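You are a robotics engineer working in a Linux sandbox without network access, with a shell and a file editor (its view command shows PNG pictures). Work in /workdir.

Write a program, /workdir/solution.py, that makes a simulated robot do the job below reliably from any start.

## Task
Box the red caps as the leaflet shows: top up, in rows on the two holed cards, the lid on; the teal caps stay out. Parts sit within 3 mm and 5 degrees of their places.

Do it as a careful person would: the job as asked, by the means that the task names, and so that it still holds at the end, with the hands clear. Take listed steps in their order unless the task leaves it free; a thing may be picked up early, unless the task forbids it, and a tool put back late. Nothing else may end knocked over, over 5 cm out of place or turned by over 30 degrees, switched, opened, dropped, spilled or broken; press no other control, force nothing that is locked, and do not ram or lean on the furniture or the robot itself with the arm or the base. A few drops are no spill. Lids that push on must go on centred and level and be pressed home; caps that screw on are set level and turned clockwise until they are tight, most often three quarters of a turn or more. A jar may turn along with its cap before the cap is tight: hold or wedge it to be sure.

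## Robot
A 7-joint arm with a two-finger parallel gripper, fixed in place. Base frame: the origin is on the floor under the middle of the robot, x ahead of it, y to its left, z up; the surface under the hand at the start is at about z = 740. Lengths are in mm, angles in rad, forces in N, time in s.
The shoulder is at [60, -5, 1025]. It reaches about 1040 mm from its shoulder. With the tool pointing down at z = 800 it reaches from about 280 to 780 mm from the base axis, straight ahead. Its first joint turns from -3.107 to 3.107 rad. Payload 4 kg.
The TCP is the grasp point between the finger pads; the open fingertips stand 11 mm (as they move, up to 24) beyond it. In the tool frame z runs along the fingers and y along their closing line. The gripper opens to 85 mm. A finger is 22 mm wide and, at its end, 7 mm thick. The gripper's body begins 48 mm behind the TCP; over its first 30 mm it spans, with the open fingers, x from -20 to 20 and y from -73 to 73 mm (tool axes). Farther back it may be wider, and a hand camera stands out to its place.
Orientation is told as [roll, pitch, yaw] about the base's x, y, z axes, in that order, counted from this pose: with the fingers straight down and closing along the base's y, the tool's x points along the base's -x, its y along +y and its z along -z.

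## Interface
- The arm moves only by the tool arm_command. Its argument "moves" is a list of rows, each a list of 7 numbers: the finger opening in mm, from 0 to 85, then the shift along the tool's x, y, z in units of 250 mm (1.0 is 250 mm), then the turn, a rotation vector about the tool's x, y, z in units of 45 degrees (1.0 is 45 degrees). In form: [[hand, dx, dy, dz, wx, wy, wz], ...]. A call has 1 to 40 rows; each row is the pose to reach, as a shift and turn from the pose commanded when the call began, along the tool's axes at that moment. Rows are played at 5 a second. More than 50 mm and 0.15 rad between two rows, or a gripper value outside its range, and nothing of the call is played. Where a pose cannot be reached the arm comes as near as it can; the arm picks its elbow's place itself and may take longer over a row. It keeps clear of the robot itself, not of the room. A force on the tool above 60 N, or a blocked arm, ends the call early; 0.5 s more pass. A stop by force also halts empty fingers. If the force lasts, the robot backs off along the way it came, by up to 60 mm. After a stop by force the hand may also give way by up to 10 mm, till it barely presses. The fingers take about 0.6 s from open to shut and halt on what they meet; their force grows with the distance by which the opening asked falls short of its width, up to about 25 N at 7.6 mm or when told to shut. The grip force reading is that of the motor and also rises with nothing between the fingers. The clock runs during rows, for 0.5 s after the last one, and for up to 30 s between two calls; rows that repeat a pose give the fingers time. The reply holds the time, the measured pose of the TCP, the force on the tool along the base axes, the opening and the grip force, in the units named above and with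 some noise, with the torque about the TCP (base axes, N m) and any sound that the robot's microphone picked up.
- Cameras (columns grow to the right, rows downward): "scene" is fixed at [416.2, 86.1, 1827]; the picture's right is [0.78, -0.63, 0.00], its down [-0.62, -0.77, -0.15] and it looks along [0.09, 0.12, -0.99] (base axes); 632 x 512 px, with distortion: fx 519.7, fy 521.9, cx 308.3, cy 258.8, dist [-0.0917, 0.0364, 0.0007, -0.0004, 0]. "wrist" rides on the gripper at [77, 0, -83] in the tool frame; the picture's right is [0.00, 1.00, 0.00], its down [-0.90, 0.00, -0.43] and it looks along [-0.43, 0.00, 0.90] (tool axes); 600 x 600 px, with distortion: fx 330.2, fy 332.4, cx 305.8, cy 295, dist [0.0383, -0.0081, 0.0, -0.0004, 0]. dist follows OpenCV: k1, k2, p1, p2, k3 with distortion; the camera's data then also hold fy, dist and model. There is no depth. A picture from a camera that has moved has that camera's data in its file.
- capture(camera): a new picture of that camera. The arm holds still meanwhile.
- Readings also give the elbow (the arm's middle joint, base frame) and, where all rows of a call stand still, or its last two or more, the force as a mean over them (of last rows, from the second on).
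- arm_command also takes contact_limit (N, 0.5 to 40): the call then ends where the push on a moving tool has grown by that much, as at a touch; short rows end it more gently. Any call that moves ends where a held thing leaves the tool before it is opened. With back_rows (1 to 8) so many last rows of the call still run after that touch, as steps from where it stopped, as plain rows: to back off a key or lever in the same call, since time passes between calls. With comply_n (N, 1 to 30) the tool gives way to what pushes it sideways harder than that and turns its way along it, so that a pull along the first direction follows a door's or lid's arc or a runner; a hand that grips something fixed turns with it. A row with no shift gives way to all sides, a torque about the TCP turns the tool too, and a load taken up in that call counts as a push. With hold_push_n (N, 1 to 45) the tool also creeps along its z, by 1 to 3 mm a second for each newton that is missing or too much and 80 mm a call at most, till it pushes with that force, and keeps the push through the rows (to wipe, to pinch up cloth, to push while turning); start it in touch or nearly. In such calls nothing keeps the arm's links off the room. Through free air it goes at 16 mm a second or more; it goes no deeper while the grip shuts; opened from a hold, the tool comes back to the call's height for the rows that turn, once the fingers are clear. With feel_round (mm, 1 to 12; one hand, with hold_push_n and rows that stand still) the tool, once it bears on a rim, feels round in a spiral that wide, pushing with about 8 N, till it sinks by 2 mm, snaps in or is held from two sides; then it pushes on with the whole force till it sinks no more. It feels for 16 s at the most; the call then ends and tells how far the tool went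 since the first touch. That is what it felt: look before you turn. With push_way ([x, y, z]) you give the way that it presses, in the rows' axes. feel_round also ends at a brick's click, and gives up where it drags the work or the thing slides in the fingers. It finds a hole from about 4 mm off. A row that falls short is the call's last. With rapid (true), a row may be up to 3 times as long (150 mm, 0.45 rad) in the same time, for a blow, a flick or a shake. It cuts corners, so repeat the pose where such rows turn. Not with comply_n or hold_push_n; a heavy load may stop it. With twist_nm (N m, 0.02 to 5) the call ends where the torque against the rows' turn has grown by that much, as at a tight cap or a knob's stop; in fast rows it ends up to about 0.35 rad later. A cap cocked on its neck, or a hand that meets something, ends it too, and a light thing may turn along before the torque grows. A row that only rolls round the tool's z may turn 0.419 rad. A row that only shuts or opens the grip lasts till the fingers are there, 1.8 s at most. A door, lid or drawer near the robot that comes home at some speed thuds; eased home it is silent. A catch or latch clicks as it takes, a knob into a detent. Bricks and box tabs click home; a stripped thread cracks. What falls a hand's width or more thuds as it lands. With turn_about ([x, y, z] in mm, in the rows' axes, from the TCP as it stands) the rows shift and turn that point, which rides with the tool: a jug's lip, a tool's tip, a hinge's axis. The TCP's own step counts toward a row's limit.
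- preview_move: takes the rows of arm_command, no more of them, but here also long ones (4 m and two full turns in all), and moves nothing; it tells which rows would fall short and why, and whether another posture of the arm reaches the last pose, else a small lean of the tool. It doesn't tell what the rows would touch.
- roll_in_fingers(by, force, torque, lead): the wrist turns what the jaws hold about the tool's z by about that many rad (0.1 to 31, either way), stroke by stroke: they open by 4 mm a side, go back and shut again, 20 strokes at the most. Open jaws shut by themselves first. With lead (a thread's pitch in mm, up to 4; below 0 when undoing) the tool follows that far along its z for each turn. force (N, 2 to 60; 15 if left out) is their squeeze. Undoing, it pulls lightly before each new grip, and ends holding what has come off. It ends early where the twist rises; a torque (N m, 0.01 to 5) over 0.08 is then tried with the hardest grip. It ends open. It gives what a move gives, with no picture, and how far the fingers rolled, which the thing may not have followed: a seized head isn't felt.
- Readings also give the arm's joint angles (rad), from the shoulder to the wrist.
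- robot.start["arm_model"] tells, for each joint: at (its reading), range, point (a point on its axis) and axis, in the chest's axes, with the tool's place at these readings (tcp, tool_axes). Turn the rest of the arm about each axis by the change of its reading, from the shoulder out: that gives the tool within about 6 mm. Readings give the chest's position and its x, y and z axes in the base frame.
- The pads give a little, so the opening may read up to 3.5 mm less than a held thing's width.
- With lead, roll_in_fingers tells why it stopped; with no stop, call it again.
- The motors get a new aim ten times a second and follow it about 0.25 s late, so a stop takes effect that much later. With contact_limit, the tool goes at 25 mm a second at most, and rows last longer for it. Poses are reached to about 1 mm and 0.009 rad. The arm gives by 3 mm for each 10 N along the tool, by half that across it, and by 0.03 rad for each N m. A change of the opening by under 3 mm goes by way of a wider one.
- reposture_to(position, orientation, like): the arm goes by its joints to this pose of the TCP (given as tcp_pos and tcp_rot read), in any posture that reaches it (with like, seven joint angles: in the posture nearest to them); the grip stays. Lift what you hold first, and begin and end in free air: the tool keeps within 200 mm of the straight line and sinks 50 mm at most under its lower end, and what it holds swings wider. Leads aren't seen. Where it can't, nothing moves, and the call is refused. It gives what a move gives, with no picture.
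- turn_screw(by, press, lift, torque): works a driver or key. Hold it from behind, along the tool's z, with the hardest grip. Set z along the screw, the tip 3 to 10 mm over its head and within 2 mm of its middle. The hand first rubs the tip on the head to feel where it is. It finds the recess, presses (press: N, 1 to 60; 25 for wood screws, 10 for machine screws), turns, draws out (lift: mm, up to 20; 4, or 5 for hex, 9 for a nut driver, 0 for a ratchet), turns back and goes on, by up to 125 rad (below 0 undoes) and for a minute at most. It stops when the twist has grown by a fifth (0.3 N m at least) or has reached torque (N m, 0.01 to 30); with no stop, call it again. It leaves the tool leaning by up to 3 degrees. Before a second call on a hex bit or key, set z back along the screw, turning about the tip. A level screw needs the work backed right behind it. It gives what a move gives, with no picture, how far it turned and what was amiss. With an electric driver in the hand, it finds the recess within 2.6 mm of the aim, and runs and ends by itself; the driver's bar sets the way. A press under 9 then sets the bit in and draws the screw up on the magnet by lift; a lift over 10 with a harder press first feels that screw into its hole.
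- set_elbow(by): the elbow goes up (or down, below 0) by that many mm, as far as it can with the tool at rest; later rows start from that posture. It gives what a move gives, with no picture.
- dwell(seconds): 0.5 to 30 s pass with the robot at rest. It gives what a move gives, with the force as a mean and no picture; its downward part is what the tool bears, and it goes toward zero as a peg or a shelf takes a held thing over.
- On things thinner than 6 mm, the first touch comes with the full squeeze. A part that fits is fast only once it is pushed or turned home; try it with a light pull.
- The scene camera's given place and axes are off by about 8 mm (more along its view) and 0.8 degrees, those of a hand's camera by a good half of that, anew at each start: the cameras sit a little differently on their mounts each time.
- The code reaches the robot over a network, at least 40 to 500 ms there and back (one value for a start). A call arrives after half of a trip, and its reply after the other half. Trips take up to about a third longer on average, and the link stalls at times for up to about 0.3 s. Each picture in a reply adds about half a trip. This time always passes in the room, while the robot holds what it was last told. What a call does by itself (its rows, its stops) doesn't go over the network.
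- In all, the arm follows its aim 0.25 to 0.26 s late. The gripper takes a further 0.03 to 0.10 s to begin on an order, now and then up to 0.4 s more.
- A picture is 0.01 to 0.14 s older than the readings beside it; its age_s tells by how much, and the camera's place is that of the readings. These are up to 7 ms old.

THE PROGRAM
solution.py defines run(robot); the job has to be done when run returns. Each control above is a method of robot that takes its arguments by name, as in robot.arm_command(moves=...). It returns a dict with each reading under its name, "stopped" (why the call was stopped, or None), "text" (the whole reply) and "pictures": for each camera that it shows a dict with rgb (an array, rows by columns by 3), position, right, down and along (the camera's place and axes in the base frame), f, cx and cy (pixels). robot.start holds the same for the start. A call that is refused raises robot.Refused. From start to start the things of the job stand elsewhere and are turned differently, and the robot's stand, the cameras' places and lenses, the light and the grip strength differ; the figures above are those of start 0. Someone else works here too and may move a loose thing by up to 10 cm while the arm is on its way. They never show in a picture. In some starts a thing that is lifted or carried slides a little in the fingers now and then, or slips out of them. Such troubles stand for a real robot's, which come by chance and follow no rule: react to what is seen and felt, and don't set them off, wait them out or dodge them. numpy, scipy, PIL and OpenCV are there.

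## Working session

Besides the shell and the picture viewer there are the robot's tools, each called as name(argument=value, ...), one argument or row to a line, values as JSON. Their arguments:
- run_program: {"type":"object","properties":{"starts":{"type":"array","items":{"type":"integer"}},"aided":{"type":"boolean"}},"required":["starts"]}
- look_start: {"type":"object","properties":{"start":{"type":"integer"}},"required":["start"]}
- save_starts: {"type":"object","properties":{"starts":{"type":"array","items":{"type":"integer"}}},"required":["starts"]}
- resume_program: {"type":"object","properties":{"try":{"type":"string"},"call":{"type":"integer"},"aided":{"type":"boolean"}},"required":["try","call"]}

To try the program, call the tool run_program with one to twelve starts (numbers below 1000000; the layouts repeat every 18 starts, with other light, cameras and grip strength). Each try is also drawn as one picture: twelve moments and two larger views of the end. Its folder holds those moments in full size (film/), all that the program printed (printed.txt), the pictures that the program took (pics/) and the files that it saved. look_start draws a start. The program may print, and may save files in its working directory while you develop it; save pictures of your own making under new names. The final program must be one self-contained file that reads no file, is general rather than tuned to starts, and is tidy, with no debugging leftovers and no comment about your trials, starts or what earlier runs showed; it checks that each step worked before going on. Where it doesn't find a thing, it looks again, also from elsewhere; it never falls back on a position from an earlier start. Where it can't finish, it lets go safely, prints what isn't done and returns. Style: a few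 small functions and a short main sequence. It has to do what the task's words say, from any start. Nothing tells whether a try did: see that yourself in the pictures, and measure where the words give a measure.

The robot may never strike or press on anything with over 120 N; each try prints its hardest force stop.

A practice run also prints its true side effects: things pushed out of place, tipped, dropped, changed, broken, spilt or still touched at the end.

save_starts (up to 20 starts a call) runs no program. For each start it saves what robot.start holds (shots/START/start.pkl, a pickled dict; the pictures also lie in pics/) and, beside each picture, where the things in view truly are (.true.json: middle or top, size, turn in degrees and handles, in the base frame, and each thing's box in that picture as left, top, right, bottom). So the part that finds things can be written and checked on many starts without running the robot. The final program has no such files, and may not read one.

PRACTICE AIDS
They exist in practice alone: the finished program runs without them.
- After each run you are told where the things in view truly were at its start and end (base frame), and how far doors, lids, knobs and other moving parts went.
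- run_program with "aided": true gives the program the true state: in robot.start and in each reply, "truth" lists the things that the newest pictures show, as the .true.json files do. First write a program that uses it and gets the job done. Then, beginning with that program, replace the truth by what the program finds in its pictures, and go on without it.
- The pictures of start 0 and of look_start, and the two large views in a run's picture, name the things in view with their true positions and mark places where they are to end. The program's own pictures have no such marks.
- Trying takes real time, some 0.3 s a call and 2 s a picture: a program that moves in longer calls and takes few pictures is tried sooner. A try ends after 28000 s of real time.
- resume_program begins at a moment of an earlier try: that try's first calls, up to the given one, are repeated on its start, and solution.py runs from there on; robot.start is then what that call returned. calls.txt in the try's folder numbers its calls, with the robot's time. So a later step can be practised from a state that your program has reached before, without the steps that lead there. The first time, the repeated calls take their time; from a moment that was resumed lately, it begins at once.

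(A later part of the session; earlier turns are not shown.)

```bash
cd /workdir; ls runs | tail -30; ls runs/015_start36 runs/015_start36/pics | head -100; cat dev/mont.py; cat dev/load.py; md5sum solution.py; wc -l solution.py
```

```text
013_start14
013_start15
013_start17
013_start22
013_start28
013_start6
013_start8
013_start9
014_start0
014_start1
014_start10
014_start15
014_start16
014_start2
014_start3
014_start4
014_start5
014_start7
015_start36
015_start37
015_start38
015_start39
015_start40
015_start41
015_start42
015_start43
015_start44
015_start45
015_start46
015_start47
runs/015_start36:
calls.txt
film
film.png
pics
printed.txt
solution.py

runs/015_start36/pics:
000_scene.json
000_scene.png
000_wrist.json
000_wrist.png
004_wrist.json
004_wrist.png
009_wrist.json
009_wrist.png
012_wrist.json
012_wrist.png
016_wrist.json
016_wrist.png
020_wrist.json
020_wrist.png
024_wrist.json
024_wrist.png
028_wrist.json
028_wrist.png
032_wrist.json
032_wrist.png
035_wrist.json
035_wrist.png
040_wrist.json
040_wrist.png
045_wrist.json
045_wrist.png
053_wrist.json
053_wrist.png
074_wrist.json
074_wrist.png
079_wrist.json
079_wrist.png
087_wrist.json
087_wrist.png
109_wrist.json
109_wrist.png
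114_wrist.json
114_wrist.png
122_wrist.json
122_wrist.png
133_wrist.json
133_wrist.png
137_wrist.json
137_wrist.png
144_wrist.json
144_wrist.png
159_wrist.json
159_wrist.png
163_wrist.json
163_wrist.png
171_wrist.json
171_wrist.png
193_wrist.json
193_wrist.png
197_wrist.json
197_wrist.png
204_wrist.json
204_wrist.png
217_wrist.json
217_wrist.png
221_wrist.json
221_wrist.png
228_wrist.json
228_wrist.png
242_wrist.json
242_wrist.png
246_wrist.json
246_wrist.png
255_wrist.json
255_wrist.png
268_wrist.json
268_wrist.png
273_wrist.json
273_wrist.png
279_wrist.json
279_wrist.png
293_wrist.json
293_wrist.png
297_wrist.json
297_wrist.png
305_wrist.json
305_wrist.png
321_wrist.json
321_wrist.png
325_wrist.json
325_wrist.png
332_wrist.json
332_wrist.png
344_wrist.json
344_wrist.png
348_wrist.json
import sys,cv2,numpy as np
def mont(ims,out,cols=3,s=1.0):
    ims=[cv2.imread(i) if isinstance(i,str) else i for i in ims]
    ims=[cv2.resize(i,None,fx=s,fy=s,interpolation=cv2.INTER_CUBIC if s>1 else cv2.INTER_AREA) for i in ims]
    H=max(i.shape[0] for i in ims);W=max(i.shape[1] for i in ims)
    ims=[cv2.copyMakeBorder(i,0,H-i.shape[0],0,W-i.shape[1],0) for i in ims]
    while len(ims)%cols: ims.append(ims[0]*0)
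    cv2.imwrite(out,np.vstack([np.hstack(ims[k:k+cols]) for k in range(0,len(ims),cols)]))
if __name__=='__main__': mont(sys.argv[4:],sys.argv[1],int(sys.argv[2]),float(sys.argv[3]))
import pickle,glob,sys,json,os,time
sys.path.insert(0,'/workdir/dev')
from mont import mont
exec(''.join(open(f).read() for f in sorted(glob.glob('/workdir/src/*.py'))))
np.set_printoptions(precision=2,suppress=True,linewidth=200)
def rundir(r): return glob.glob(f"/workdir/runs/{int(r):03d}_*")[0] if isinstance(r,int) else f"/workdir/runs/{r[0]:03d}_start{r[1]}"
def pics(r):
    d=rundir(r);return [f for f in sorted(glob.glob(d+'/pics/*.png'),key=lambda f:int(os.path.basename(f).split('_')[0])) if not os.path.basename(f).startswith('000')]
def view(r,i,mount=None):
    c=pickle.load(open(rundir(r)+'/caps.pkl','rb'));m=c[-1]['mount'].copy() if mount is None else mount;c=c[i]
    v=View(dict(c['pic'],rgb=cv2.imread(pics(r)[i])[...,::-1]),c['p'],c['gap'],m);v.truth=c['truth'];return v
def draw(v,things=(),s=1):
    im=cv2.resize(v.rgb[...,::-1].astype(np.uint8),None,fx=s,fy=s,interpolation=cv2.INTER_CUBIC)
    for t in things:
        e=match_edges(v,t,2)
        if len(e.points):
          for u,m,f in zip(v.project(e.points),e.misses,e.found): cv2.circle(im,(int((u[0]+.5)*s),int((u[1]+.5)*s)),1,(0,255,0) if f and abs(m)<1 else (255,0,255) if f else (255,255,0),-1)
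    return im
def ps(t): return f"{t.middle()} tilt {np.degrees(t.pose.tilt()):.0f} yaw {np.degrees(bearing(t.pose.R[:,0])):.0f}"
33d85d0fdadd910e869184b5826ff3f4  solution.py
1323 solution.py
```

```bash
cd /workdir; sed -n 1,420p solution.py
```

```text
"""Boxes the red caps: card, two rows of caps, card, two rows of caps, lid.

Things are measured by fitting their edges in the hand camera's pictures.
Lengths are in mm, angles in rad, poses in the base frame.
"""
import copy
from collections import namedtuple
from contextlib import suppress
from functools import lru_cache

import cv2
import numpy as np
from scipy.spatial.transform import Rotation

UP = np.array([0.0, 0.0, 1.0])
DOWN_AXES = np.diag([-1.0, 1.0, -1.0])
RED, TEAL, BROWN, LIGHT = range(4)      # picture channels in which edges are sought

# The robot.
SHOULDER = np.array([60.0, 0.0, 1025.0])
WRIST_TO_TCP = 309.0
CAMERA_AT = np.array([77.0, 0.0, -83.3])
CAMERA_AXES = np.array([[0, 1, 0], [-0.903, 0, -0.4296], [-0.4296, 0, 0.903]]).T
WORKSPACE = np.array([[200.0, -700.0], [980.0, 900.0]])
NOMINAL_TABLE = 740.0
MOST_TROUBLES = 16

# The parts. Each has its origin in the middle of its underside and x along its length.
CAP_RADIUS, CAP_HEIGHT = 15.25, 21.0
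CARD_FACE, HOLE_FLOOR, HOLE_RADIUS = 6.0, 2.4, 16.7
HOLE_XS, HOLE_Y = (-55.5, -20.5, 20.5, 55.5), 26.0
WALL, FLOOR, RIM = 3.5, 4.3, 54.0
OPENING = (80.0, 61.0)
LID_FACE = 19.0
LID_HEIGHT = RIM + WALL - LID_FACE      # of its lower edge, once it is on
FIN_HEIGHT = 21.0
TRAY_FLOOR = 4.0


class Trouble(Exception):
    """A step did not work."""


class CartonGone(Trouble):
    """The carton is not where it was."""


# ---------------------------------------------------------------- geometry

def turn(vector):
    return Rotation.from_rotvec(vector).as_matrix()


def rotvec(matrix):
    return Rotation.from_matrix(matrix).as_rotvec()


def unit(v):
    return v / (np.linalg.norm(v, axis=-1, keepdims=True) + 1e-12)


def wrap(angle):
    return (angle + np.pi) % (2 * np.pi) - np.pi


def bearing(v):
    return np.arctan2(v[1], v[0])


def apart(a, b):
    """The distance of two points as seen from above."""
    return np.hypot(a[0] - b[0], a[1] - b[1])


class Pose(namedtuple("Pose", "p R")):
    def __matmul__(self, other):
        return Pose(self.p + self.R @ other.p, self.R @ other.R)

    def inverse(self):
        return Pose(-self.R.T @ self.p, self.R.T)

    def points(self, local):
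        return self.p + np.asarray(local, float) @ self.R.T

    def shifted(self, by):
        return Pose(self.p + by, self.R)

    def lifted_to(self, level):
        return self.shifted(max(level - self.p[2], 0) * UP)

    def tilt(self):
        return np.arccos(np.clip(self.R[2, 2], -1, 1))


def flat(p, yaw=0.0):
    return Pose(np.array(p, float), turn(yaw * UP))


def hand_axes(heading, lean=0.0):
    """Tool axes with the camera on the heading's side and the fingers leaning that way."""
    return turn((heading + np.pi) * UP) @ turn([0, lean, 0]) @ DOWN_AXES


def heading_of(R):
    return bearing(R[:, 1]) + np.pi / 2


def rectangle(a, b, z, x=0.0):
    return np.array([[x + a, -b, z], [x + a, b, z], [x - a, b, z], [x - a, -b, z]], float)


def circle(r, z, x=0.0, y=0.0, n=32):
    t = np.arange(n) * 2 * np.pi / n
    return np.c_[x + r * np.cos(t), y + r * np.sin(t), np.full(n, z)]


def block(a, b, height):
    return np.vstack([rectangle(a, b, 0), rectangle(a, b, height)])


def along_loop(loop, spacing):
    """Points spread evenly along a closed polygon, and its direction at each."""
    steps = np.roll(loop, -1, 0) - loop
    lengths = np.linalg.norm(steps, axis=1)
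    ends = np.cumsum(lengths)
    s = np.arange(spacing / 2, ends[-1], spacing)
    i = np.searchsorted(ends, s)
    return loop[i] + steps[i] * (1 - (ends[i] - s) / lengths[i])[:, None], unit(steps[i])


# A shape has a convex body, whose outline shows in one channel, and loops drawn on its
# top. Seen from above, a loop has its lighter side on the left.
Shape = namedtuple("Shape", "name body channel loops top")
HOLES = [(x, y) for y in (HOLE_Y, -HOLE_Y) for x in HOLE_XS]
CAP = Shape("cap", np.vstack([circle(15.35, 0), circle(15.2, 18.5), circle(14.7, 19.9),
                              circle(13.4, 20.7)]), RED, [], CAP_HEIGHT)
TEAL_CAP = CAP._replace(channel=TEAL)
CAP_TOP = CAP._replace(body=circle(14.8, 19.9))
CARD = Shape("card", block(78, 59, CARD_FACE), BROWN,
             [circle(HOLE_RADIUS, CARD_FACE, x, y)[::-1] for x, y in HOLES], CARD_FACE)
CARD_HOLES = CARD._replace(channel=None)
CARTON = Shape("carton", block(83.5, 64.5, RIM), BROWN, [rectangle(*OPENING, RIM)[::-1]], RIM)
LID = Shape("lid", block(88.4, 69.3, LID_FACE), BROWN,
            [rectangle(31, 11, LID_FACE, x) for x in (-46, 46)], LID_FACE)
TRAY = Shape("tray", block(89, 89, 12), BROWN, [rectangle(89, 89, 12)], 12.0)


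class Thing:
    def __init__(self, shape, pose):
        self.shape, self.pose = shape, pose

    def body(self):
        return self.pose.points(self.shape.body)

    def middle(self):
        return self.pose.points([0, 0, self.shape.top / 2])

    def set_axes(self, axes):
        """Turns the thing about its middle."""
        self.pose = Pose(self.middle() - axes[:, 2] * self.shape.top / 2, axes)

    def beyond(self, place):
        """How far a place lies outside the thing's ground plan."""
        return np.max(np.abs(self.pose.inverse().points(place)[:2]) - self.shape.body.max(0)[:2])


def card_height(layer):
    return FLOOR + layer * (HOLE_FLOOR + CAP_HEIGHT)


def fingertip(gap):
    """How far the fingertips stand beyond the TCP at this opening."""
    return np.sqrt(57.5 ** 2 - (gap / 2 - 5.7) ** 2) - 33.2


def hand_blocks(gap):
    """The gripper as convex blocks in the tool frame."""
    g, t = gap / 2, fingertip(gap)
    profiles = [(11, [(g, t), (g + 7.5, t), (g + 7.5, t - 38), (g, t - 38)]),
                (8, [(g + 7, t - 6), (g + 12, t - 10), (g + 15, t - 38), (g + 7, t - 38)]),
                (8, [(g + 15, t - 37), (g + 31, t - 46), (68, -70), (g + 15, -70)]),
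                (19, [(g + 1, t - 44), (g + 13, t - 44), (24, -72), (6, -72)]),
                (20, [(0, -56), (30, -56), (40, -75), (0, -75)])]
    return [np.array([(x, side * y, z) for x in (-half, half) for y, z in profile], float)
            for half, profile in profiles for side in (-1, 1)]


# ---------------------------------------------------------------- pictures

# How far a thing may be off when it is measured: three shifts and three turns.
LYING = (20, 20, 0.5, 1e-4, 1e-4, 0.2)
STANDING = (20, 20, 3, 1e-4, 1e-4, 1e-4)
LEVEL = (20, 20, 0.01, 1e-4, 1e-4, 1e-4)
FALLEN = (20, 20, 20, 0.3, 0.3, 0.3)


class View:
    """A picture of the hand camera. `mount` is the camera's error on its mount."""

    def __init__(self, picture, tcp, gap, mount):
        axes = np.array([picture["right"], picture["down"], picture["along"]]).T
        axes = Rotation.from_matrix(axes).as_matrix()
        self.given = Pose(tcp + axes @ CAMERA_AXES.T @ CAMERA_AT, axes)
        self.hand = Pose(tcp, Rotation.from_matrix(axes @ CAMERA_AXES.T).as_matrix())
        self.mount = mount
        self.focal = np.array([picture["f"], picture.get("fy", picture["f"])])
        self.centre = np.array([picture["cx"], picture["cy"]])
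        self.dist = np.array(picture.get("dist", np.zeros(5)), float)
        self.rgb = picture["rgb"].astype(np.float32)
        r, g, b = cv2.split(self.rgb)
        redness = 120 * np.tanh((r - 2 * g + b) / 100)      # levels off, so highlights make no edge
        tealness = 120 * np.tanh((b + g - 2 * r) / 150)
        self.channels = np.dstack([redness, tealness, r - b, (r + g + b) / 3])
        r, g, b = cv2.split(cv2.GaussianBlur(self.rgb, (0, 0), 0.8))
        self.patches = {RED: (r - g > 0.42 * (r + 10)) & (r - b > 0.38 * (r + 10)) & (g - b < 0.25 * r),
                        TEAL: (b - r > 0.45 * (b + 10)) & (g - r > 0.38 * (g + 10))}
        self.free = np.zeros(r.shape, bool)
        self.free[4:-4, 4:-4] = True
        self.free &= ~self.covered([self.hand.points(corners) for corners in hand_blocks(gap)], 9)

    @property
    def camera(self):
        return self.given @ Pose(self.mount[:3], turn(self.mount[3:]))

    def project(self, points):
        q = self.camera.inverse().points(points)
        x, y = np.moveaxis(np.clip(q[..., :2] / np.maximum(q[..., 2:], 1), -1.6, 1.6), -1, 0)
        k1, k2, p1, p2, k3 = self.dist
        rr = x * x + y * y
        k = 1 + rr * (k1 + rr * (k2 + rr * k3))
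        bent = np.stack([x * k + 2 * p1 * x * y + p2 * (rr + 2 * x * x),
                         y * k + 2 * p2 * x * y + p1 * (rr + 2 * y * y)], -1)
        return bent * self.focal + self.centre

    def on_plane(self, pixel, z):
        lens = np.array([[self.focal[0], 0, self.centre[0]], [0, self.focal[1], self.centre[1]], [0, 0, 1]])
        xy = cv2.undistortPoints(np.array([[pixel]], float), lens, self.dist).ravel()
        camera = self.camera
        ray = camera.R @ [xy[0], xy[1], 1]
        return camera.p + ray * (z - camera.p[2]) / min(ray[2], -1e-3)

    def covered(self, bodies, margin=0):
        """The pixels that these convex bodies cover."""
        mask = np.zeros(self.rgb.shape[:2], np.uint8)
        for corners in bodies:
            cv2.fillConvexPoly(mask, cv2.convexHull(np.round(self.project(corners)).astype(np.int32)), 1)
        return grown(mask, margin)

    def only(self, mask):
        """The same view, of which only these pixels count."""
        view = copy.copy(self)
        view.free = self.free & mask
        return view

    def without(self, things, margin):
        return self.only(~self.covered([thing.body() for thing in things], margin))

    def outline(self, corners):
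        """Those corners of a convex body that make its outline."""
        q = self.camera.inverse().points(corners)
        xy = (q[:, :2] / np.maximum(q[:, 2:], 1)).astype(np.float32)
        return corners[cv2.convexHull(xy, clockwise=True, returnPoints=False).ravel()]


def grown(mask, margin):
    kernel = np.ones((2 * abs(margin) + 1,) * 2, np.uint8)
    return (cv2.dilate if margin > 0 else cv2.erode)(mask.astype(np.uint8), kernel) > 0


def sample(image, pixels, mode=cv2.INTER_LINEAR):
    return cv2.remap(image, pixels[..., 0].astype(np.float32), pixels[..., 1].astype(np.float32), mode)


def within(mask, pixels):
    return sample(mask.view(np.uint8), np.reshape(pixels, (-1,) + pixels.shape[-2:]), cv2.INTER_NEAREST) > 0


class Edges(namedtuple("Edges", "points slopes misses found on_loop")):
    @property
    def good(self):
        return self.found & (np.abs(self.misses) < 1.0)


def match_edges(view, thing, reach):
    """Seeks the thing's edges up to `reach` pixels from where its pose puts them."""
    parts = [(thing.pose.points(loop), LIGHT) for loop in thing.shape.loops]
    if thing.shape.channel is not None:
        parts.append((view.outline(thing.body()), thing.shape.channel))
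    runs = [along_loop(loop, 4.0 if thing.shape.loops else 1.5) for loop, _ in parts]
    points, ways = (np.vstack(column) for column in zip(*runs))
    channel = np.concatenate([np.full(len(run[0]), c) for run, (_, c) in zip(runs, parts)])
    pixels = view.project(points)
    seen = within(view.free, pixels)[0]
    points, ways, channel, pixels = points[seen], ways[seen], channel[seen], pixels[seen]
    if not len(points):
        return Edges(points, points, np.zeros(0), np.zeros(0, bool), np.zeros(0, bool))
    jacobian = (view.project(points[:, None] + 0.1 * np.eye(3)) - pixels[:, None]) / 0.1
    tangent = unit(np.einsum("nk,nkj->nj", ways, jacobian))
    normal = np.c_[-tangent[:, 1], tangent[:, 0]]
    steps = np.arange(-reach - 1.5, reach + 1.6, 0.5)
    lines = pixels[:, None] + normal[:, None] * steps[:, None]
    rows = np.arange(len(points))
    profile = sum(sample(view.channels, lines + k * tangent[:, None], cv2.INTER_CUBIC)
                  for k in (-1, 0, 1))[rows, :, channel] / 3
    fall, steps = profile[:, :-4] - profile[:, 4:], steps[2:-2]
    best = (fall * (1 - 0.4 * (steps / (reach + 1)) ** 2))[:, 1:-1].argmax(1) + 1
    a, b, c = (fall[rows, best + k] for k in (-1, 0, 1))
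    peak = np.clip(0.25 * (a - c) / np.minimum(a - 2 * b + c, -1e-6), -1, 1)
    found = (b > np.where(channel < BROWN, 15, 6)) & (np.abs(peak) < 0.6)
    return Edges(points, np.einsum("nkj,nj->nk", jacobian, normal), steps[best] + peak, found, channel == LIGHT)


def fit(things, views, slack, reaches, axes=np.eye(3), calibrate=False):
    """Moves the things, and with `calibrate` the camera's mount, till their edges match."""
    size = 6 * len(things) + 6
    basis = np.kron(np.eye(2), axes)
    prior = np.r_[np.tile(slack, len(things)), np.repeat([5, 0.01] if calibrate else [1e-6, 1e-8], 3)] ** -2.0
    moved = np.zeros(size)
    for reach in reaches:
        terms = []
        for i, thing in enumerate(things):
            for view in views:
                e = match_edges(view, thing, reach)
                points, slopes, camera = e.points[e.found], e.slopes[e.found], view.camera
                rows = np.hstack([np.c_[slopes, np.cross(points - thing.middle(), slopes)] @ basis,
                                  -slopes @ camera.R, -np.cross(points - camera.p, slopes) @ camera.R])
                terms.append((np.r_[6 * i:6 * i + 6, size - 6:size], rows, e.misses[e.found]))
        step = np.zeros(size)
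        for scale in np.geomspace(reach, max(reach / 5, 0.4), 6):
            lhs, rhs = np.diag(prior), -prior * moved
            for index, rows, misses in terms:
                weighted = rows.T / (1 + ((rows @ step[index] - misses) / scale) ** 2) ** 2
                lhs[np.ix_(index, index)] += weighted @ rows
                rhs[index] += weighted @ misses
            step = np.linalg.solve(lhs, rhs)
        moved += step
        for i, thing in enumerate(things):
            change = basis @ step[6 * i:6 * i + 6]
            thing.pose = thing.pose.shifted(change[:3])
            thing.set_axes(turn(change[3:]) @ thing.pose.R)
        if calibrate:
            views[0].mount += step[-6:]


def agreement(thing, views):
    """The share of the thing's edges in view that lie where its pose puts them."""
    edges = [match_edges(view, thing, 2) for view in views]
    if sum(len(e.points) for e in edges) < 12 or (thing.shape.loops and sum(e.on_loop.sum() for e in edges) < 10):
        return 0.0
    good = np.concatenate([e.good for e in edges])
    on_loop = np.concatenate([e.on_loop for e in edges])
    return min(good.mean(), good[on_loop].mean()) if thing.shape.loops else good.mean()


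def best_fit(shape, guesses, views, slack, reaches, axes=np.eye(3), enough=0.9):
    """Fits the shape from one guess after another. The best agreement, and that thing."""
    best = (0.0, None)
    for guess in guesses:
        thing = Thing(shape, guess)
        fit([thing], views, slack, reaches, axes)
        best = max(best, (agreement(thing, views), thing), key=lambda item: item[0])
        if best[0] > enough:
            break
    return best


def refit(thing, views, slack=LYING, reaches=(12, 6, 3, 2), least=0.6):
    """Measures a thing anew, at its last pose and round about. False, and no change, if it is not there."""
    fits = [best_fit(thing.shape, [thing.pose], views, slack, some) for some in (reaches[-2:], reaches)]
    score, found = max(fits, key=lambda item: item[0])
    if score > least:
        thing.pose = found.pose
    return score > least


def cap_pixels(view, channel, z):
    """The middles of the patches of a colour that, at height z, are as wide as a cap."""
    solid = view.patches[channel].astype(np.uint8)
    contours, _ = cv2.findContours(solid, cv2.RETR_CCOMP, cv2.CHAIN_APPROX_SIMPLE)
    cv2.drawContours(solid, [c for c in contours if cv2.contourArea(c) < 400], -1, 1, -1)
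    depth = cv2.GaussianBlur(cv2.distanceTransform(solid & view.free, cv2.DIST_L2, 5), (0, 0), 1.5)
    peaks = np.argwhere((depth >= cv2.dilate(depth, np.ones((7, 7)))) & (depth > 3))
    kept = []
    for row, column in sorted(peaks, key=lambda rc: -depth[rc[0], rc[1]]):
        spot = view.on_plane((column, row), z)
        radius = (depth[row, column] + 1) * view.camera.inverse().points(spot)[2] / view.focal[0]
        inside = np.all(spot[:2] > WORKSPACE[0]) and np.all(spot[:2] < WORKSPACE[1])
        if inside and 8 < radius < 24 and all(apart(spot, other) > 22 for other, _ in kept):
            kept.append((spot, np.array([column, row])))
    return [pixel for _, pixel in kept]


def standing_caps(views, table):
    """A first guess at the red caps, which needs no exact camera."""
    caps = []
    for view in views:
        for pixel in cap_pixels(view, RED, table + 11):
            spot = view.on_plane(pixel, table + 11)
            if all(apart(spot, cap.pose.p) > 22 for cap in caps):
                caps.append(Thing(CAP, flat(spot - 10 * UP)))
    return caps


def cap_at(shape, view, pixel, views, table):
    """The cap that shows at a pixel, standing, upside down or on its side, and its agreement."""
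    def guesses(attitudes, heights):
        return [Pose(view.on_plane(pixel, table + z) - R[:, 2] * CAP_HEIGHT / 2, R) for z in heights for R in attitudes]

    best = best_fit(shape, guesses([np.eye(3)], [12]), views, STANDING, (6, 4, 2))
    if best[0] < 0.8:
        attitudes = [np.eye(3)] + [turn(k * np.pi / 4 * UP) @ turn([0, np.pi / 2, 0]) for k in range(4)]
        fallen = best_fit(shape, guesses(attitudes, [14, 29, 44, 62]), views, FALLEN, (8, 5, 3, 2))
        if fallen[0] > best[0] + 0.08 and table + 6 < fallen[1].middle()[2] < table + 80:
            return fallen
    return best


def find_caps(shape, views, table):
    """All caps of a colour that the views show."""
    caps = []
```

```bash
cd /workdir; sed -n 420,880p solution.py
```

```text
    caps = []
    for view in views:
        for pixel in cap_pixels(view, shape.channel, table + 11):
            if not view.covered([cap.body() for cap in caps], 2)[pixel[1], pixel[0]]:
                score, cap = cap_at(shape, view, pixel, views, table)
                if score > 0.5 and all(np.linalg.norm(cap.middle() - c.middle()) > 16 for c in caps):
                    caps.append(cap)
    return caps


def hollow(cap, views):
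    """Whether the upper end of a standing cap is the open one, which is dark inside."""
    end = cap.pose @ flat([0, 0, CAP_HEIGHT * (cap.pose.R[2, 2] > 0)])
    rings = end.points([circle(r, 0) for r in (5, 8, 11, 14)])
    reds = [sample(view.rgb, view.project(rings))[..., 0] for view in views]
    return np.mean([np.percentile(red[:3], 25) < 0.57 * np.percentile(red, 90) for red in reds]) > 0.5


def edge_map(views, z, area, cell):
    """The direction of the brown and the light edges, as seen from above on the plane z."""
    x, y = np.meshgrid(*(np.arange(lo, hi, cell) for lo, hi in area.T))
    field, count = np.zeros(x.shape + (2, 2), np.float32), np.zeros(x.shape, np.float32)
    for view in views:
        pixels = view.project(np.dstack([x, y, np.full(x.shape, z)]))
        image = cv2.GaussianBlur(sample(view.channels, pixels)[..., BROWN:], (0, 0), 0.7)
        seen = grown(within(view.free, pixels), -2)
        slope = np.stack(np.gradient(image, axis=(1, 0)), -1)
        field += seen[..., None, None] * slope / (np.linalg.norm(slope, axis=-1, keepdims=True) + 4)
        count += seen
    return field.reshape(x.shape + (4,)) / np.maximum(count, 1)[..., None]


def top_edges(shape, spacing):
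    """Points on the edges of a shape's top, each with its weighted way to the lighter side,
    and the first of its two channels in an edge map."""
    for first, loops in ((0, [shape.body[-4:]]), (2, shape.loops)):
        points, ways = (np.vstack(column) for column in zip(*(along_loop(loop, spacing) for loop in loops)))
        yield points, np.cross(UP, ways) / len(points), first


def search(shape, views, z, cell=2.5, half=52):
    """All things of a shape that the views show lying flat at height z, the surest first."""
    field = np.pad(edge_map(views, z + shape.top, WORKSPACE, cell), ((half, half), (half, half), (0, 0)))
    yaws, scores = np.radians(np.arange(0, 180, 3)), []
    for yaw in yaws:
        pattern = np.zeros((2 * half + 1, 2 * half + 1, 4), np.float32)
        for points, normals, k in top_edges(shape, cell):
            column, row = (np.round(points @ turn(yaw * UP)[:2].T / cell).astype(int) + half).T
            pattern[row, column, k:k + 2] = normals @ turn(yaw * UP)[:2].T
        scores.append(cv2.matchTemplate(field, pattern, cv2.TM_CCORR))
    best, best_yaw = np.max(scores, 0), yaws[np.argmax(scores, 0)]
    found, kept = [], []
    for _ in range(8):
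        row, column = np.unravel_index(best.argmax(), best.shape)
        cv2.circle(best, (int(column), int(row)), int(40 / cell), -1, -1)
        guess = flat([*(WORKSPACE[0] + cell * np.array([column, row])), z], best_yaw[row, column])
        found.append(best_fit(shape, [guess], views, LYING, (5, 3, 2)))
    for score, thing in sorted(found, key=lambda item: -item[0]):
        if score > 0.55 and all(apart(thing.pose.p, other.pose.p) > 80 for other in kept):
            kept.append(thing)
    return kept


def search_fallen(shape, views, table, place, cell=2.5, layer=5.0):
    """A card or the lid near a place, however it leans, and its agreement.

    Many random poses climb toward the edges that the views show at each height.
    """
    origin = np.r_[place[:2] - 280, table]
    area = np.array([origin[:2], origin[:2] + 560])
    volume = np.array([cv2.GaussianBlur(edge_map(views, table + z, area, cell), (0, 0), 0.8)
                       for z in np.arange(0, 140, layer)])
    limit = np.array(volume.shape[2::-1]) - 1

    def poses(guesses):
        """A guess is x, y, the height of the lowest corner, two tilts and the yaw."""
        R = (Rotation.from_rotvec(guesses[:, 3:] * [1, 1, 0]) * Rotation.from_rotvec(guesses[:, 5:] * UP)).as_matrix()
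        return guesses[:, :3] - (R[:, 2] @ shape.body.T).min(1)[:, None] * UP, R

    def scores(guesses):
        p, R = poses(guesses)
        total = 0
        for points, normals, k in top_edges(shape, 12.0):
            cells = ((p - origin)[:, :, None] + R @ points.T) / np.array([cell, cell, layer])[:, None]
            x, y, z = np.clip(np.round(cells).astype(int), 0, limit[:, None]).transpose(1, 0, 2)
            total += np.einsum("npk,nkp->n", volume[z, y, x, k:k + 2], R[:, :2] @ normals.T)
        return total

    rng = np.random.default_rng(0)
    batches = [np.c_[rng.uniform(place[:2] - 170, place[:2] + 170, (20000, 2)), table + 56 * rng.random(20000) ** 3,
                     rng.normal(0, 0.35, (20000, 2)), rng.uniform(0, np.pi, 20000)] for _ in range(15)]
    guesses = np.vstack([batch[np.argsort(-scores(batch))[:60]] for batch in batches])
    for spread in np.geomspace(1, 0.15, 24):
        tries = guesses + spread * rng.normal(size=(16,) + guesses.shape) * [7, 7, 7, 0.14, 0.14, 0.1]
        tries[0] = guesses
        guesses = tries[scores(tries.reshape(-1, 6)).reshape(16, -1).argmax(0), np.arange(len(guesses))]
    best = guesses[np.argsort(-scores(guesses))[:25]]
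    return best_fit(shape, [Pose(*pair) for pair in zip(*poses(best))], views, FALLEN, (5, 3, 2, 2))


# ---------------------------------------------------------------- the arm

class Arm:
    """Moves the tool to poses in the base frame and keeps the newest readings."""

    def __init__(self, robot):
        self.robot = robot
        self.mount = np.zeros(6)
        self.gap = 85.0
        self.read(robot.start)
        self.aim = self.pose

    def read(self, reply):
        axes = Rotation.from_euler("xyz", reply["tcp_rot"]).as_matrix() @ DOWN_AXES
        self.pose = Pose(np.array(reply["tcp_pos"], float), axes)
        self.width = reply["finger_gap"]
        self.joints = reply["joint angles"]

    def play(self, poses, **options):
        """Runs through the poses. False if something ended that early."""
        for first in range(0, len(poses), 22):
            part = poses[first:first + 22]
            steps = [self.aim.inverse() @ pose for pose in part]
            rows = [[self.gap, *(s.p / 250).tolist(), *(rotvec(s.R) * 4 / np.pi).tolist()] for s in steps]
            reply = self.robot.arm_command(moves=rows, **options)
            self.read(reply)
            self.aim = part[-1]
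            miss = self.aim.inverse() @ self.pose
            if reply["stopped"] or np.linalg.norm(miss.p) > 8 or np.linalg.norm(rotvec(miss.R)) > 0.03:
                self.aim = self.pose
                return False
        return True

    def move(self, *goals, step=45.0, rest=2, **options):
        """Goes straight from goal to goal, turning the way that the last joint allows."""
        poses, start = [], self.aim
        for goal in goals:
            poses += between(start, goal, step) + [goal] * rest
            start = goal
        return self.play(poses, **options)

    def travel(self, goal, level, step):
        """Goes up to the level, across, and down to the goal."""
        corners = [end.lifted_to(level) for end in (self.aim, goal) if end.p[2] < level - 1]
        return self.move(*corners, goal, step=step)

    def settle(self, goal, within):
        """Makes up for the joints' friction till the measured pose is over the goal."""
        for _ in range(7):
            shift, twist = goal.p - self.pose.p, rotvec(goal.R @ self.pose.R.T)
            if np.hypot(*shift[:2]) < within and abs(shift[2]) < 1 and np.linalg.norm(twist) < within / 90:
                break
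            if not self.move(Pose(self.aim.p + 0.8 * shift, turn(0.7 * twist) @ self.aim.R), contact_limit=4):
                break

    def feel(self, by, force=4, step=5.0):
        """Shifts the tool till it touches something. True if it went all the way."""
        return self.move(self.aim.shifted(by), step=step, rest=1, contact_limit=force)

    def grip(self, gap):
        self.gap = float(gap)
        self.play([self.aim] * 3)

    def wound(self):
        """Whether the shoulder or the wrist has drifted toward the end of its range."""
        q = self.joints
        return abs(wrap(q[0] - bearing(self.pose.p - SHOULDER))) > 1.5 or abs(q[4]) > 1.8

    def unwind(self, goal):
        """Goes by the joints to the goal, if it can, with the elbow up and the wrist in mid range."""
        way = bearing(goal.p - SHOULDER)
        like = [way, 0.3, 0, 1.5, 0, 1.1, wrap(heading_of(goal.R) - way)]
        angles = Rotation.from_matrix(goal.R @ DOWN_AXES).as_euler("xyz")
        with suppress(self.robot.Refused):
            self.read(self.robot.reposture_to(position=goal.p.tolist(), orientation=angles.tolist(),
                                              like=[float(q) for q in like]))
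            self.aim = self.pose

    def look(self):
        self.play([self.aim])
        picture = self.robot.capture(camera="wrist")["pictures"]["wrist"]
        return View(picture, self.pose.p, self.width, self.mount)


def between(start, goal, step):
    """Poses from start to goal. The camera never swings through the robot's side."""
    a, b = (bearing(pose.p - SHOULDER) + wrap(heading_of(pose.R) - bearing(pose.p - SHOULDER))
            for pose in (start, goal))
    base = turn(-a * UP) @ start.R
    tip = rotvec(turn(-b * UP) @ goal.R @ base.T)
    n = int(max(np.linalg.norm(goal.p - start.p) / step, np.hypot(b - a, np.linalg.norm(tip)) / 0.11)) + 1
    return [Pose(start.p + t * (goal.p - start.p), turn((a + t * (b - a)) * UP) @ turn(t * tip) @ base)
            for t in np.arange(1, n + 1) / n]


def wrist_of(hand):
    return hand.p - WRIST_TO_TCP * hand.R[:, 2]


def reachable(hand, limit=720.0):
    """Whether the arm reaches this pose and the same pose a hand's width higher."""
    spans = [np.linalg.norm(wrist_of(hand) + z * UP - SHOULDER) for z in (0, 90)]
    return 250 < min(spans) and max(spans) < limit and abs(wrap(heading_of(hand.R) - bearing(hand.p - SHOULDER))) < 2.3


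def camera_pose(place, heading, lean, distance=0.0, row=0.0):
    """The tool pose with the camera this far from a place, which shows `row` below the picture's middle."""
    axes = hand_axes(heading, lean)
    sight = CAMERA_AXES @ unit(np.array([0, row, 1]))
    return Pose(np.array(place, float) - axes @ (CAMERA_AT + distance * sight), axes)


def facing(heading, place):
    """Of a heading and its opposite, the one that points away from the robot at this place."""
    return heading if np.cos(heading - bearing(place - SHOULDER)) > 0 else heading + np.pi


# ---------------------------------------------------------------- grasps

CAP_GAP, FIN_GAP = 39.0, 24.0
LEANS = np.radians([-25, 62])       # as far as the hand can lean just above the table
CRAMPED = 100.0                     # the cost of a grasp that has no room
Grasp = namedtuple("Grasp", "cost hand gap")


@lru_cache(maxsize=None)
def hand_points(gap):
    """Points all over the gripper and its camera."""
    blocks = hand_blocks(gap) + [block(24, 24, 30) + CAMERA_AT - 22 * UP, block(42, 42, 110) - 195 * UP]
    t = np.linspace(0, 1, 7)[:, None, None, None]
    return np.unique(np.vstack([(b * t + b[:, None] * (1 - t)).reshape(-1, 3) for b in blocks]).round(), axis=0)


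def distance_to(thing, points):
    """The least distance from the points to a thing that they come down on from above."""
    x, y, z = thing.pose.inverse().points(points).T
    if thing.shape.name == "cap":
        return np.maximum(np.hypot(x, y) - CAP_RADIUS, np.abs(z - CAP_HEIGHT / 2) - CAP_HEIGHT / 2).min()
    a, b, top = thing.shape.body.max(0)
    side = np.maximum(np.abs(x) - a, np.abs(y) - b)
    if thing.shape is CARTON or thing.shape is TRAY:
        return np.maximum(np.maximum(side, -side - (WALL if thing.shape is CARTON else 8)), z - top).min()
    fin = np.maximum(np.maximum(np.abs(x) - 2, np.abs(y) - 26), z - top - FIN_HEIGHT)
    return np.minimum(np.maximum(side, z - top), fin).min()


def room_for(hand, points, others):
    """How near the hand comes to other things, counted up to 5 mm."""
    points = hand.points(points)
    return min([5.0] + [distance_to(t, points) for t in others if apart(t.pose.p, hand.p) < 300])


def upright_lean(axis):
    """The hand's lean that stands a held cap upright, given the cap's axis in the tool frame."""
    return np.arctan2(axis[0], -axis[2]) if abs(axis[1]) < 0.3 else 0.0


def cap_grasp(cap, axes):
    """The pads take the round side near the end that is, or is to come, uppermost, and the ends at their tops."""
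    axis = cap.pose.R[:, 2]
    offset = 4 * UP if abs(axis @ axes[:, 1]) > 0.3 else 6 * axis if axis[2] > -0.7 else -6 * axis
    return Pose(cap.middle() + offset - axes[:, 2] * (fingertip(2 * CAP_RADIUS) - 4.5), axes)


def cap_grasps(cap, liked):
    """The grasps on a cap, each with a cost for the handling that it takes, cheapest first."""
    axis, grasps = cap.pose.R[:, 2], []
    for heading in (liked if abs(axis[2]) > 0.95 else bearing(axis)) + np.radians(np.arange(0, 360, 15)):
        across = abs(axis @ hand_axes(heading)[:, 1])
        width = round(2 * CAP_RADIUS * np.sqrt(1.001 - across ** 2) + CAP_HEIGHT * across)
        for lean in np.radians([-25, -12, 0, *range(10, 56, 4)]):
            axes = hand_axes(heading, lean)
            needed = upright_lean(axis @ axes)
            cost = 3 * abs(lean) + 0.2 * abs(wrap(heading - liked)) + 10 * min(across, 1 - across)
            cost += 4 * (abs(needed) > 0.05) + 3 * abs(needed) + 10 * abs(needed - np.clip(needed, *LEANS))
            cost += 45 * (across > 0.3)     # only the round side lets the hand stand the cap up
            hand = cap_grasp(cap, axes)
            grasps += [Grasp(cost, hand, width + 8.0), Grasp(cost + 3, hand, width + 4.5)]
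    return sorted(grasps, key=lambda grasp: grasp.cost)


def fin_grasp(thing):
    """The grasp on the fin of a card or the lid that leans no more than the reach needs."""
    outward = np.pi / 2 * np.sign(thing.pose.R[:2, 1] @ (thing.pose.p - SHOULDER)[:2])
    for limit in (715, 728):
        for lean in np.radians(np.arange(0, 50, 2)):
            for heading in (outward, -outward):
                axes = hand_axes(heading, lean)
                tip = (thing.shape.top + 3) * UP + np.sin(lean) * (turn(heading * UP) @ [10, 0, 11])
                hand = thing.pose @ Pose(tip - axes[:, 2] * fingertip(WALL), axes)
                if reachable(hand, limit):
                    return hand
    raise Trouble(f"the {thing.shape.name} is out of reach")


# ---------------------------------------------------------------- knowing where things are

class Bench:
    """The arm and what is known of the things on the table."""

    def __init__(self, robot):
        self.arm = Arm(robot)
        self.table = NOMINAL_TABLE
        self.middle = 80.0                  # the y that the work lies around
        self.carton = self.lid = None
        self.cards, self.caps = [], []      # those not yet in their places
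        self.trays, self.teal_caps = [], []
        self.layers = 0                     # how many cards are in
        self.card, self.filled = None, []   # the upper one's pose in the carton, and its holes with caps
        self.full = self.closed = False     # whether that card was seen to be full, and the lid to be on
        self.held = self.grip = None        # a thing, and its pose in the hand
        self.source = None                  # where the card or lid taken last lay on the table
        self.troubles = 0

    def cap_in(self, hole):
        return Thing(CAP, self.carton.pose @ self.card @ flat([*hole, HOLE_FLOOR]))

    def boxed_caps(self):
        return [self.cap_in(hole) for hole in self.filled]

    def things(self, but=None):
        boxed = [Thing(CARD, self.carton.pose @ self.card), *self.boxed_caps()] if self.layers else []
        things = [self.carton, self.lid, *self.cards, *self.caps, *self.trays, *self.teal_caps, *boxed]
        return [thing for thing in things if thing and thing is not but]

    def allows(self, hand):
        """Whether the arm reaches a pose with its wrist still over the work."""
        return reachable(hand) and abs(wrist_of(hand)[1] - self.middle) < 500

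    def check_grip(self):
        if self.held:
            self.held.pose = self.arm.pose @ self.grip
            if self.arm.width < (15 if self.held.shape is CAP else 0.8):
                name, self.held = self.held.shape.name, None
                raise Trouble(f"a {name} slipped out of the fingers")

    def travel(self, goal):
        """Goes to a pose at a level where the hand and its load pass over everything.

        An arm that runs into the ends of its joints is given a new posture on the way.
        """
        arm = self.arm
        points = np.vstack([hand_points(arm.gap), self.grip.points(self.held.shape.body) if self.held else np.zeros(3)])
        top = max([self.table + RIM] + [thing.body()[:, 2].max() for thing in self.things(but=self.held)])
        level = top + FIN_HEIGHT + 8 - min((points @ end.R[2]).min() for end in (arm.aim, goal))
        centre = np.array([520, self.middle, level + 100])
        for detour in (None, goal, Pose(centre, hand_axes(bearing(centre - SHOULDER))), goal):
            if detour:
                arm.move(arm.aim.lifted_to(level + 70))
                self.check_grip()
                arm.unwind(detour.lifted_to(level + 70))
            arrived = arm.travel(goal, level, 35 if self.held else 45)
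            self.check_grip()
            if arrived and (detour or not arm.wound()):
                return
        raise Trouble("the arm did not get where it had to go")

    def look_from(self, hand):
        self.travel(hand)
        view = self.arm.look()
        self.check_grip()
        return view


def views_of(bench, place, distance, row, sides):
    """Pictures of a place from several sides, each given as a turn and a lean, or as near to that as the arm gets."""
    views = []
    for side, lean in sides:
        hands = (camera_pose(place, bearing(place - SHOULDER) + side * (1 - t), lean + t * (0.9 - lean), distance, row)
                 for t in np.linspace(0, 1, 19))
        hand = next(filter(bench.allows, hands), None)
        if hand:
            views.append(bench.look_from(hand))
    return views


def overviews(bench, count):
    """Pictures from above that together cover the table, from other sides at each count."""
    bench.arm.grip(85)
    side = (0.8, -0.3, 0.3, -0.8)[count % 4]
    places = [(440, -290, 1), (720, -290, -1), (720, 0, 1), (440, 0, -1), (440, 290, 1), (720, 290, -1)]
    return [view for x, y, sign in places
            for view in views_of(bench, np.r_[x, bench.middle + y, bench.table], 450, -0.3, [(sign * side, 0.1)])]


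def rim_of(carton):
    return carton.pose.points([0, 0, RIM])


def views_of_carton(bench):
    return views_of(bench, rim_of(bench.carton), 240, 0.0, ((1.4, 0.2), (0.0, 0.0), (-1.4, 0.2)))


def opening(bench, view):
    """The pixels that show the inside of the carton."""
    return view.covered([bench.carton.pose.points(rectangle(*OPENING, RIM))], -4)


def measure(bench, thing, views, slack=LYING, reaches=(12, 6, 3, 2), least=0.68):
    """Measures the carton, the lid or a card by those of its edges that nothing hides. False if it is not there."""
    views = [view.only(~grown(view.patches[RED], 4)).without([bench.held] if bench.held else [], 8) for view in views]
    seen = Thing(thing.shape, thing.pose)
    if thing.shape is CARD and apart(thing.pose.p, bench.carton.pose.p) < 15:
        seen.shape = CARD_HOLES
        views = [view.only(opening(bench, view)) for view in views]
    there = refit(seen, views, slack, reaches, least)
    thing.pose = seen.pose
    return there


def relocate_carton(bench, views):
    carton = bench.carton
    if measure(bench, carton, views):
        return True
    for found in search(CARTON, [view.without([bench.held] if bench.held else [], 8) for view in views], bench.table):
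        carton.pose = found.pose @ flat([0, 0, 0], np.pi * (found.pose.R[:, 0] @ carton.pose.R[:, 0] < 0))
        return True
    return False


def relocate(bench, thing, views):
    """Finds the lid or a loose card again: lying on the table or in its place, or else leaning."""
    views = [view.without([card for card in bench.cards if card is not thing], 3) for view in views]
    goal = bench.carton.pose @ flat([0, 0, card_height(bench.layers) if thing.shape is CARD else LID_HEIGHT])
    for guess in [thing.pose, *(found.pose for found in search(thing.shape, views, bench.table)), goal]:
        seen = Thing(thing.shape, guess)
        if guess.tilt() < 0.03 and measure(bench, seen, views):
            thing.pose = seen.pose
            return
    fallen = [search_fallen(thing.shape, views, bench.table, place.p) for place in (thing.pose, bench.source or goal)]
    guesses = [Thing(thing.shape, thing.pose), Thing(thing.shape, goal), *(seen for _, seen in fallen if seen)]
    leaning = [seen for seen in guesses if measure(bench, seen, views, FALLEN, least=0.6)]
    if leaning:
        thing.pose = max(leaning, key=lambda seen: sum(match_edges(view, seen, 2).good.sum() for view in views)).pose


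def take_stock(bench, views):
    """Lists the trays, the teal caps and the red caps that are not yet boxed."""
    parts = [bench.carton, bench.lid, *bench.cards]
    bench.trays = [tray for tray in search(TRAY, views, bench.table)
                   if all(tray.beyond(part.pose.p) > 0 or part.pose.p[2] > bench.table + 2.5 for part in parts)]
    bench.teal_caps = find_caps(TEAL_CAP, views, bench.table)
    bench.caps = find_caps(CAP, [view.without(bench.boxed_caps(), 3) for view in views], bench.table)


def survey(bench):
    """Finds all the things, and with them the table's height and the camera's place on the hand."""
    arm = bench.arm
    arm.unwind(camera_pose([610, bench.middle, bench.table + 500], 0.15, 0.3))
    views = [arm.look()]
    caps = standing_caps(views, bench.table)
    if caps:
        bench.middle = np.mean(np.percentile([cap.pose.p[1] for cap in caps], [10, 90]))
    for count in range(3):
        views = views[:1] + overviews(bench, count)
        caps = standing_caps(views, bench.table)
        fit(caps, views, STANDING, (10, 8, 5, 3, 2), calibrate=True)
        cartons, cards, lids = (search(shape, views, bench.table) for shape in (CARTON, CARD, LID))
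        if cartons and lids and len(cards) >= 2:
            break
    else:
```

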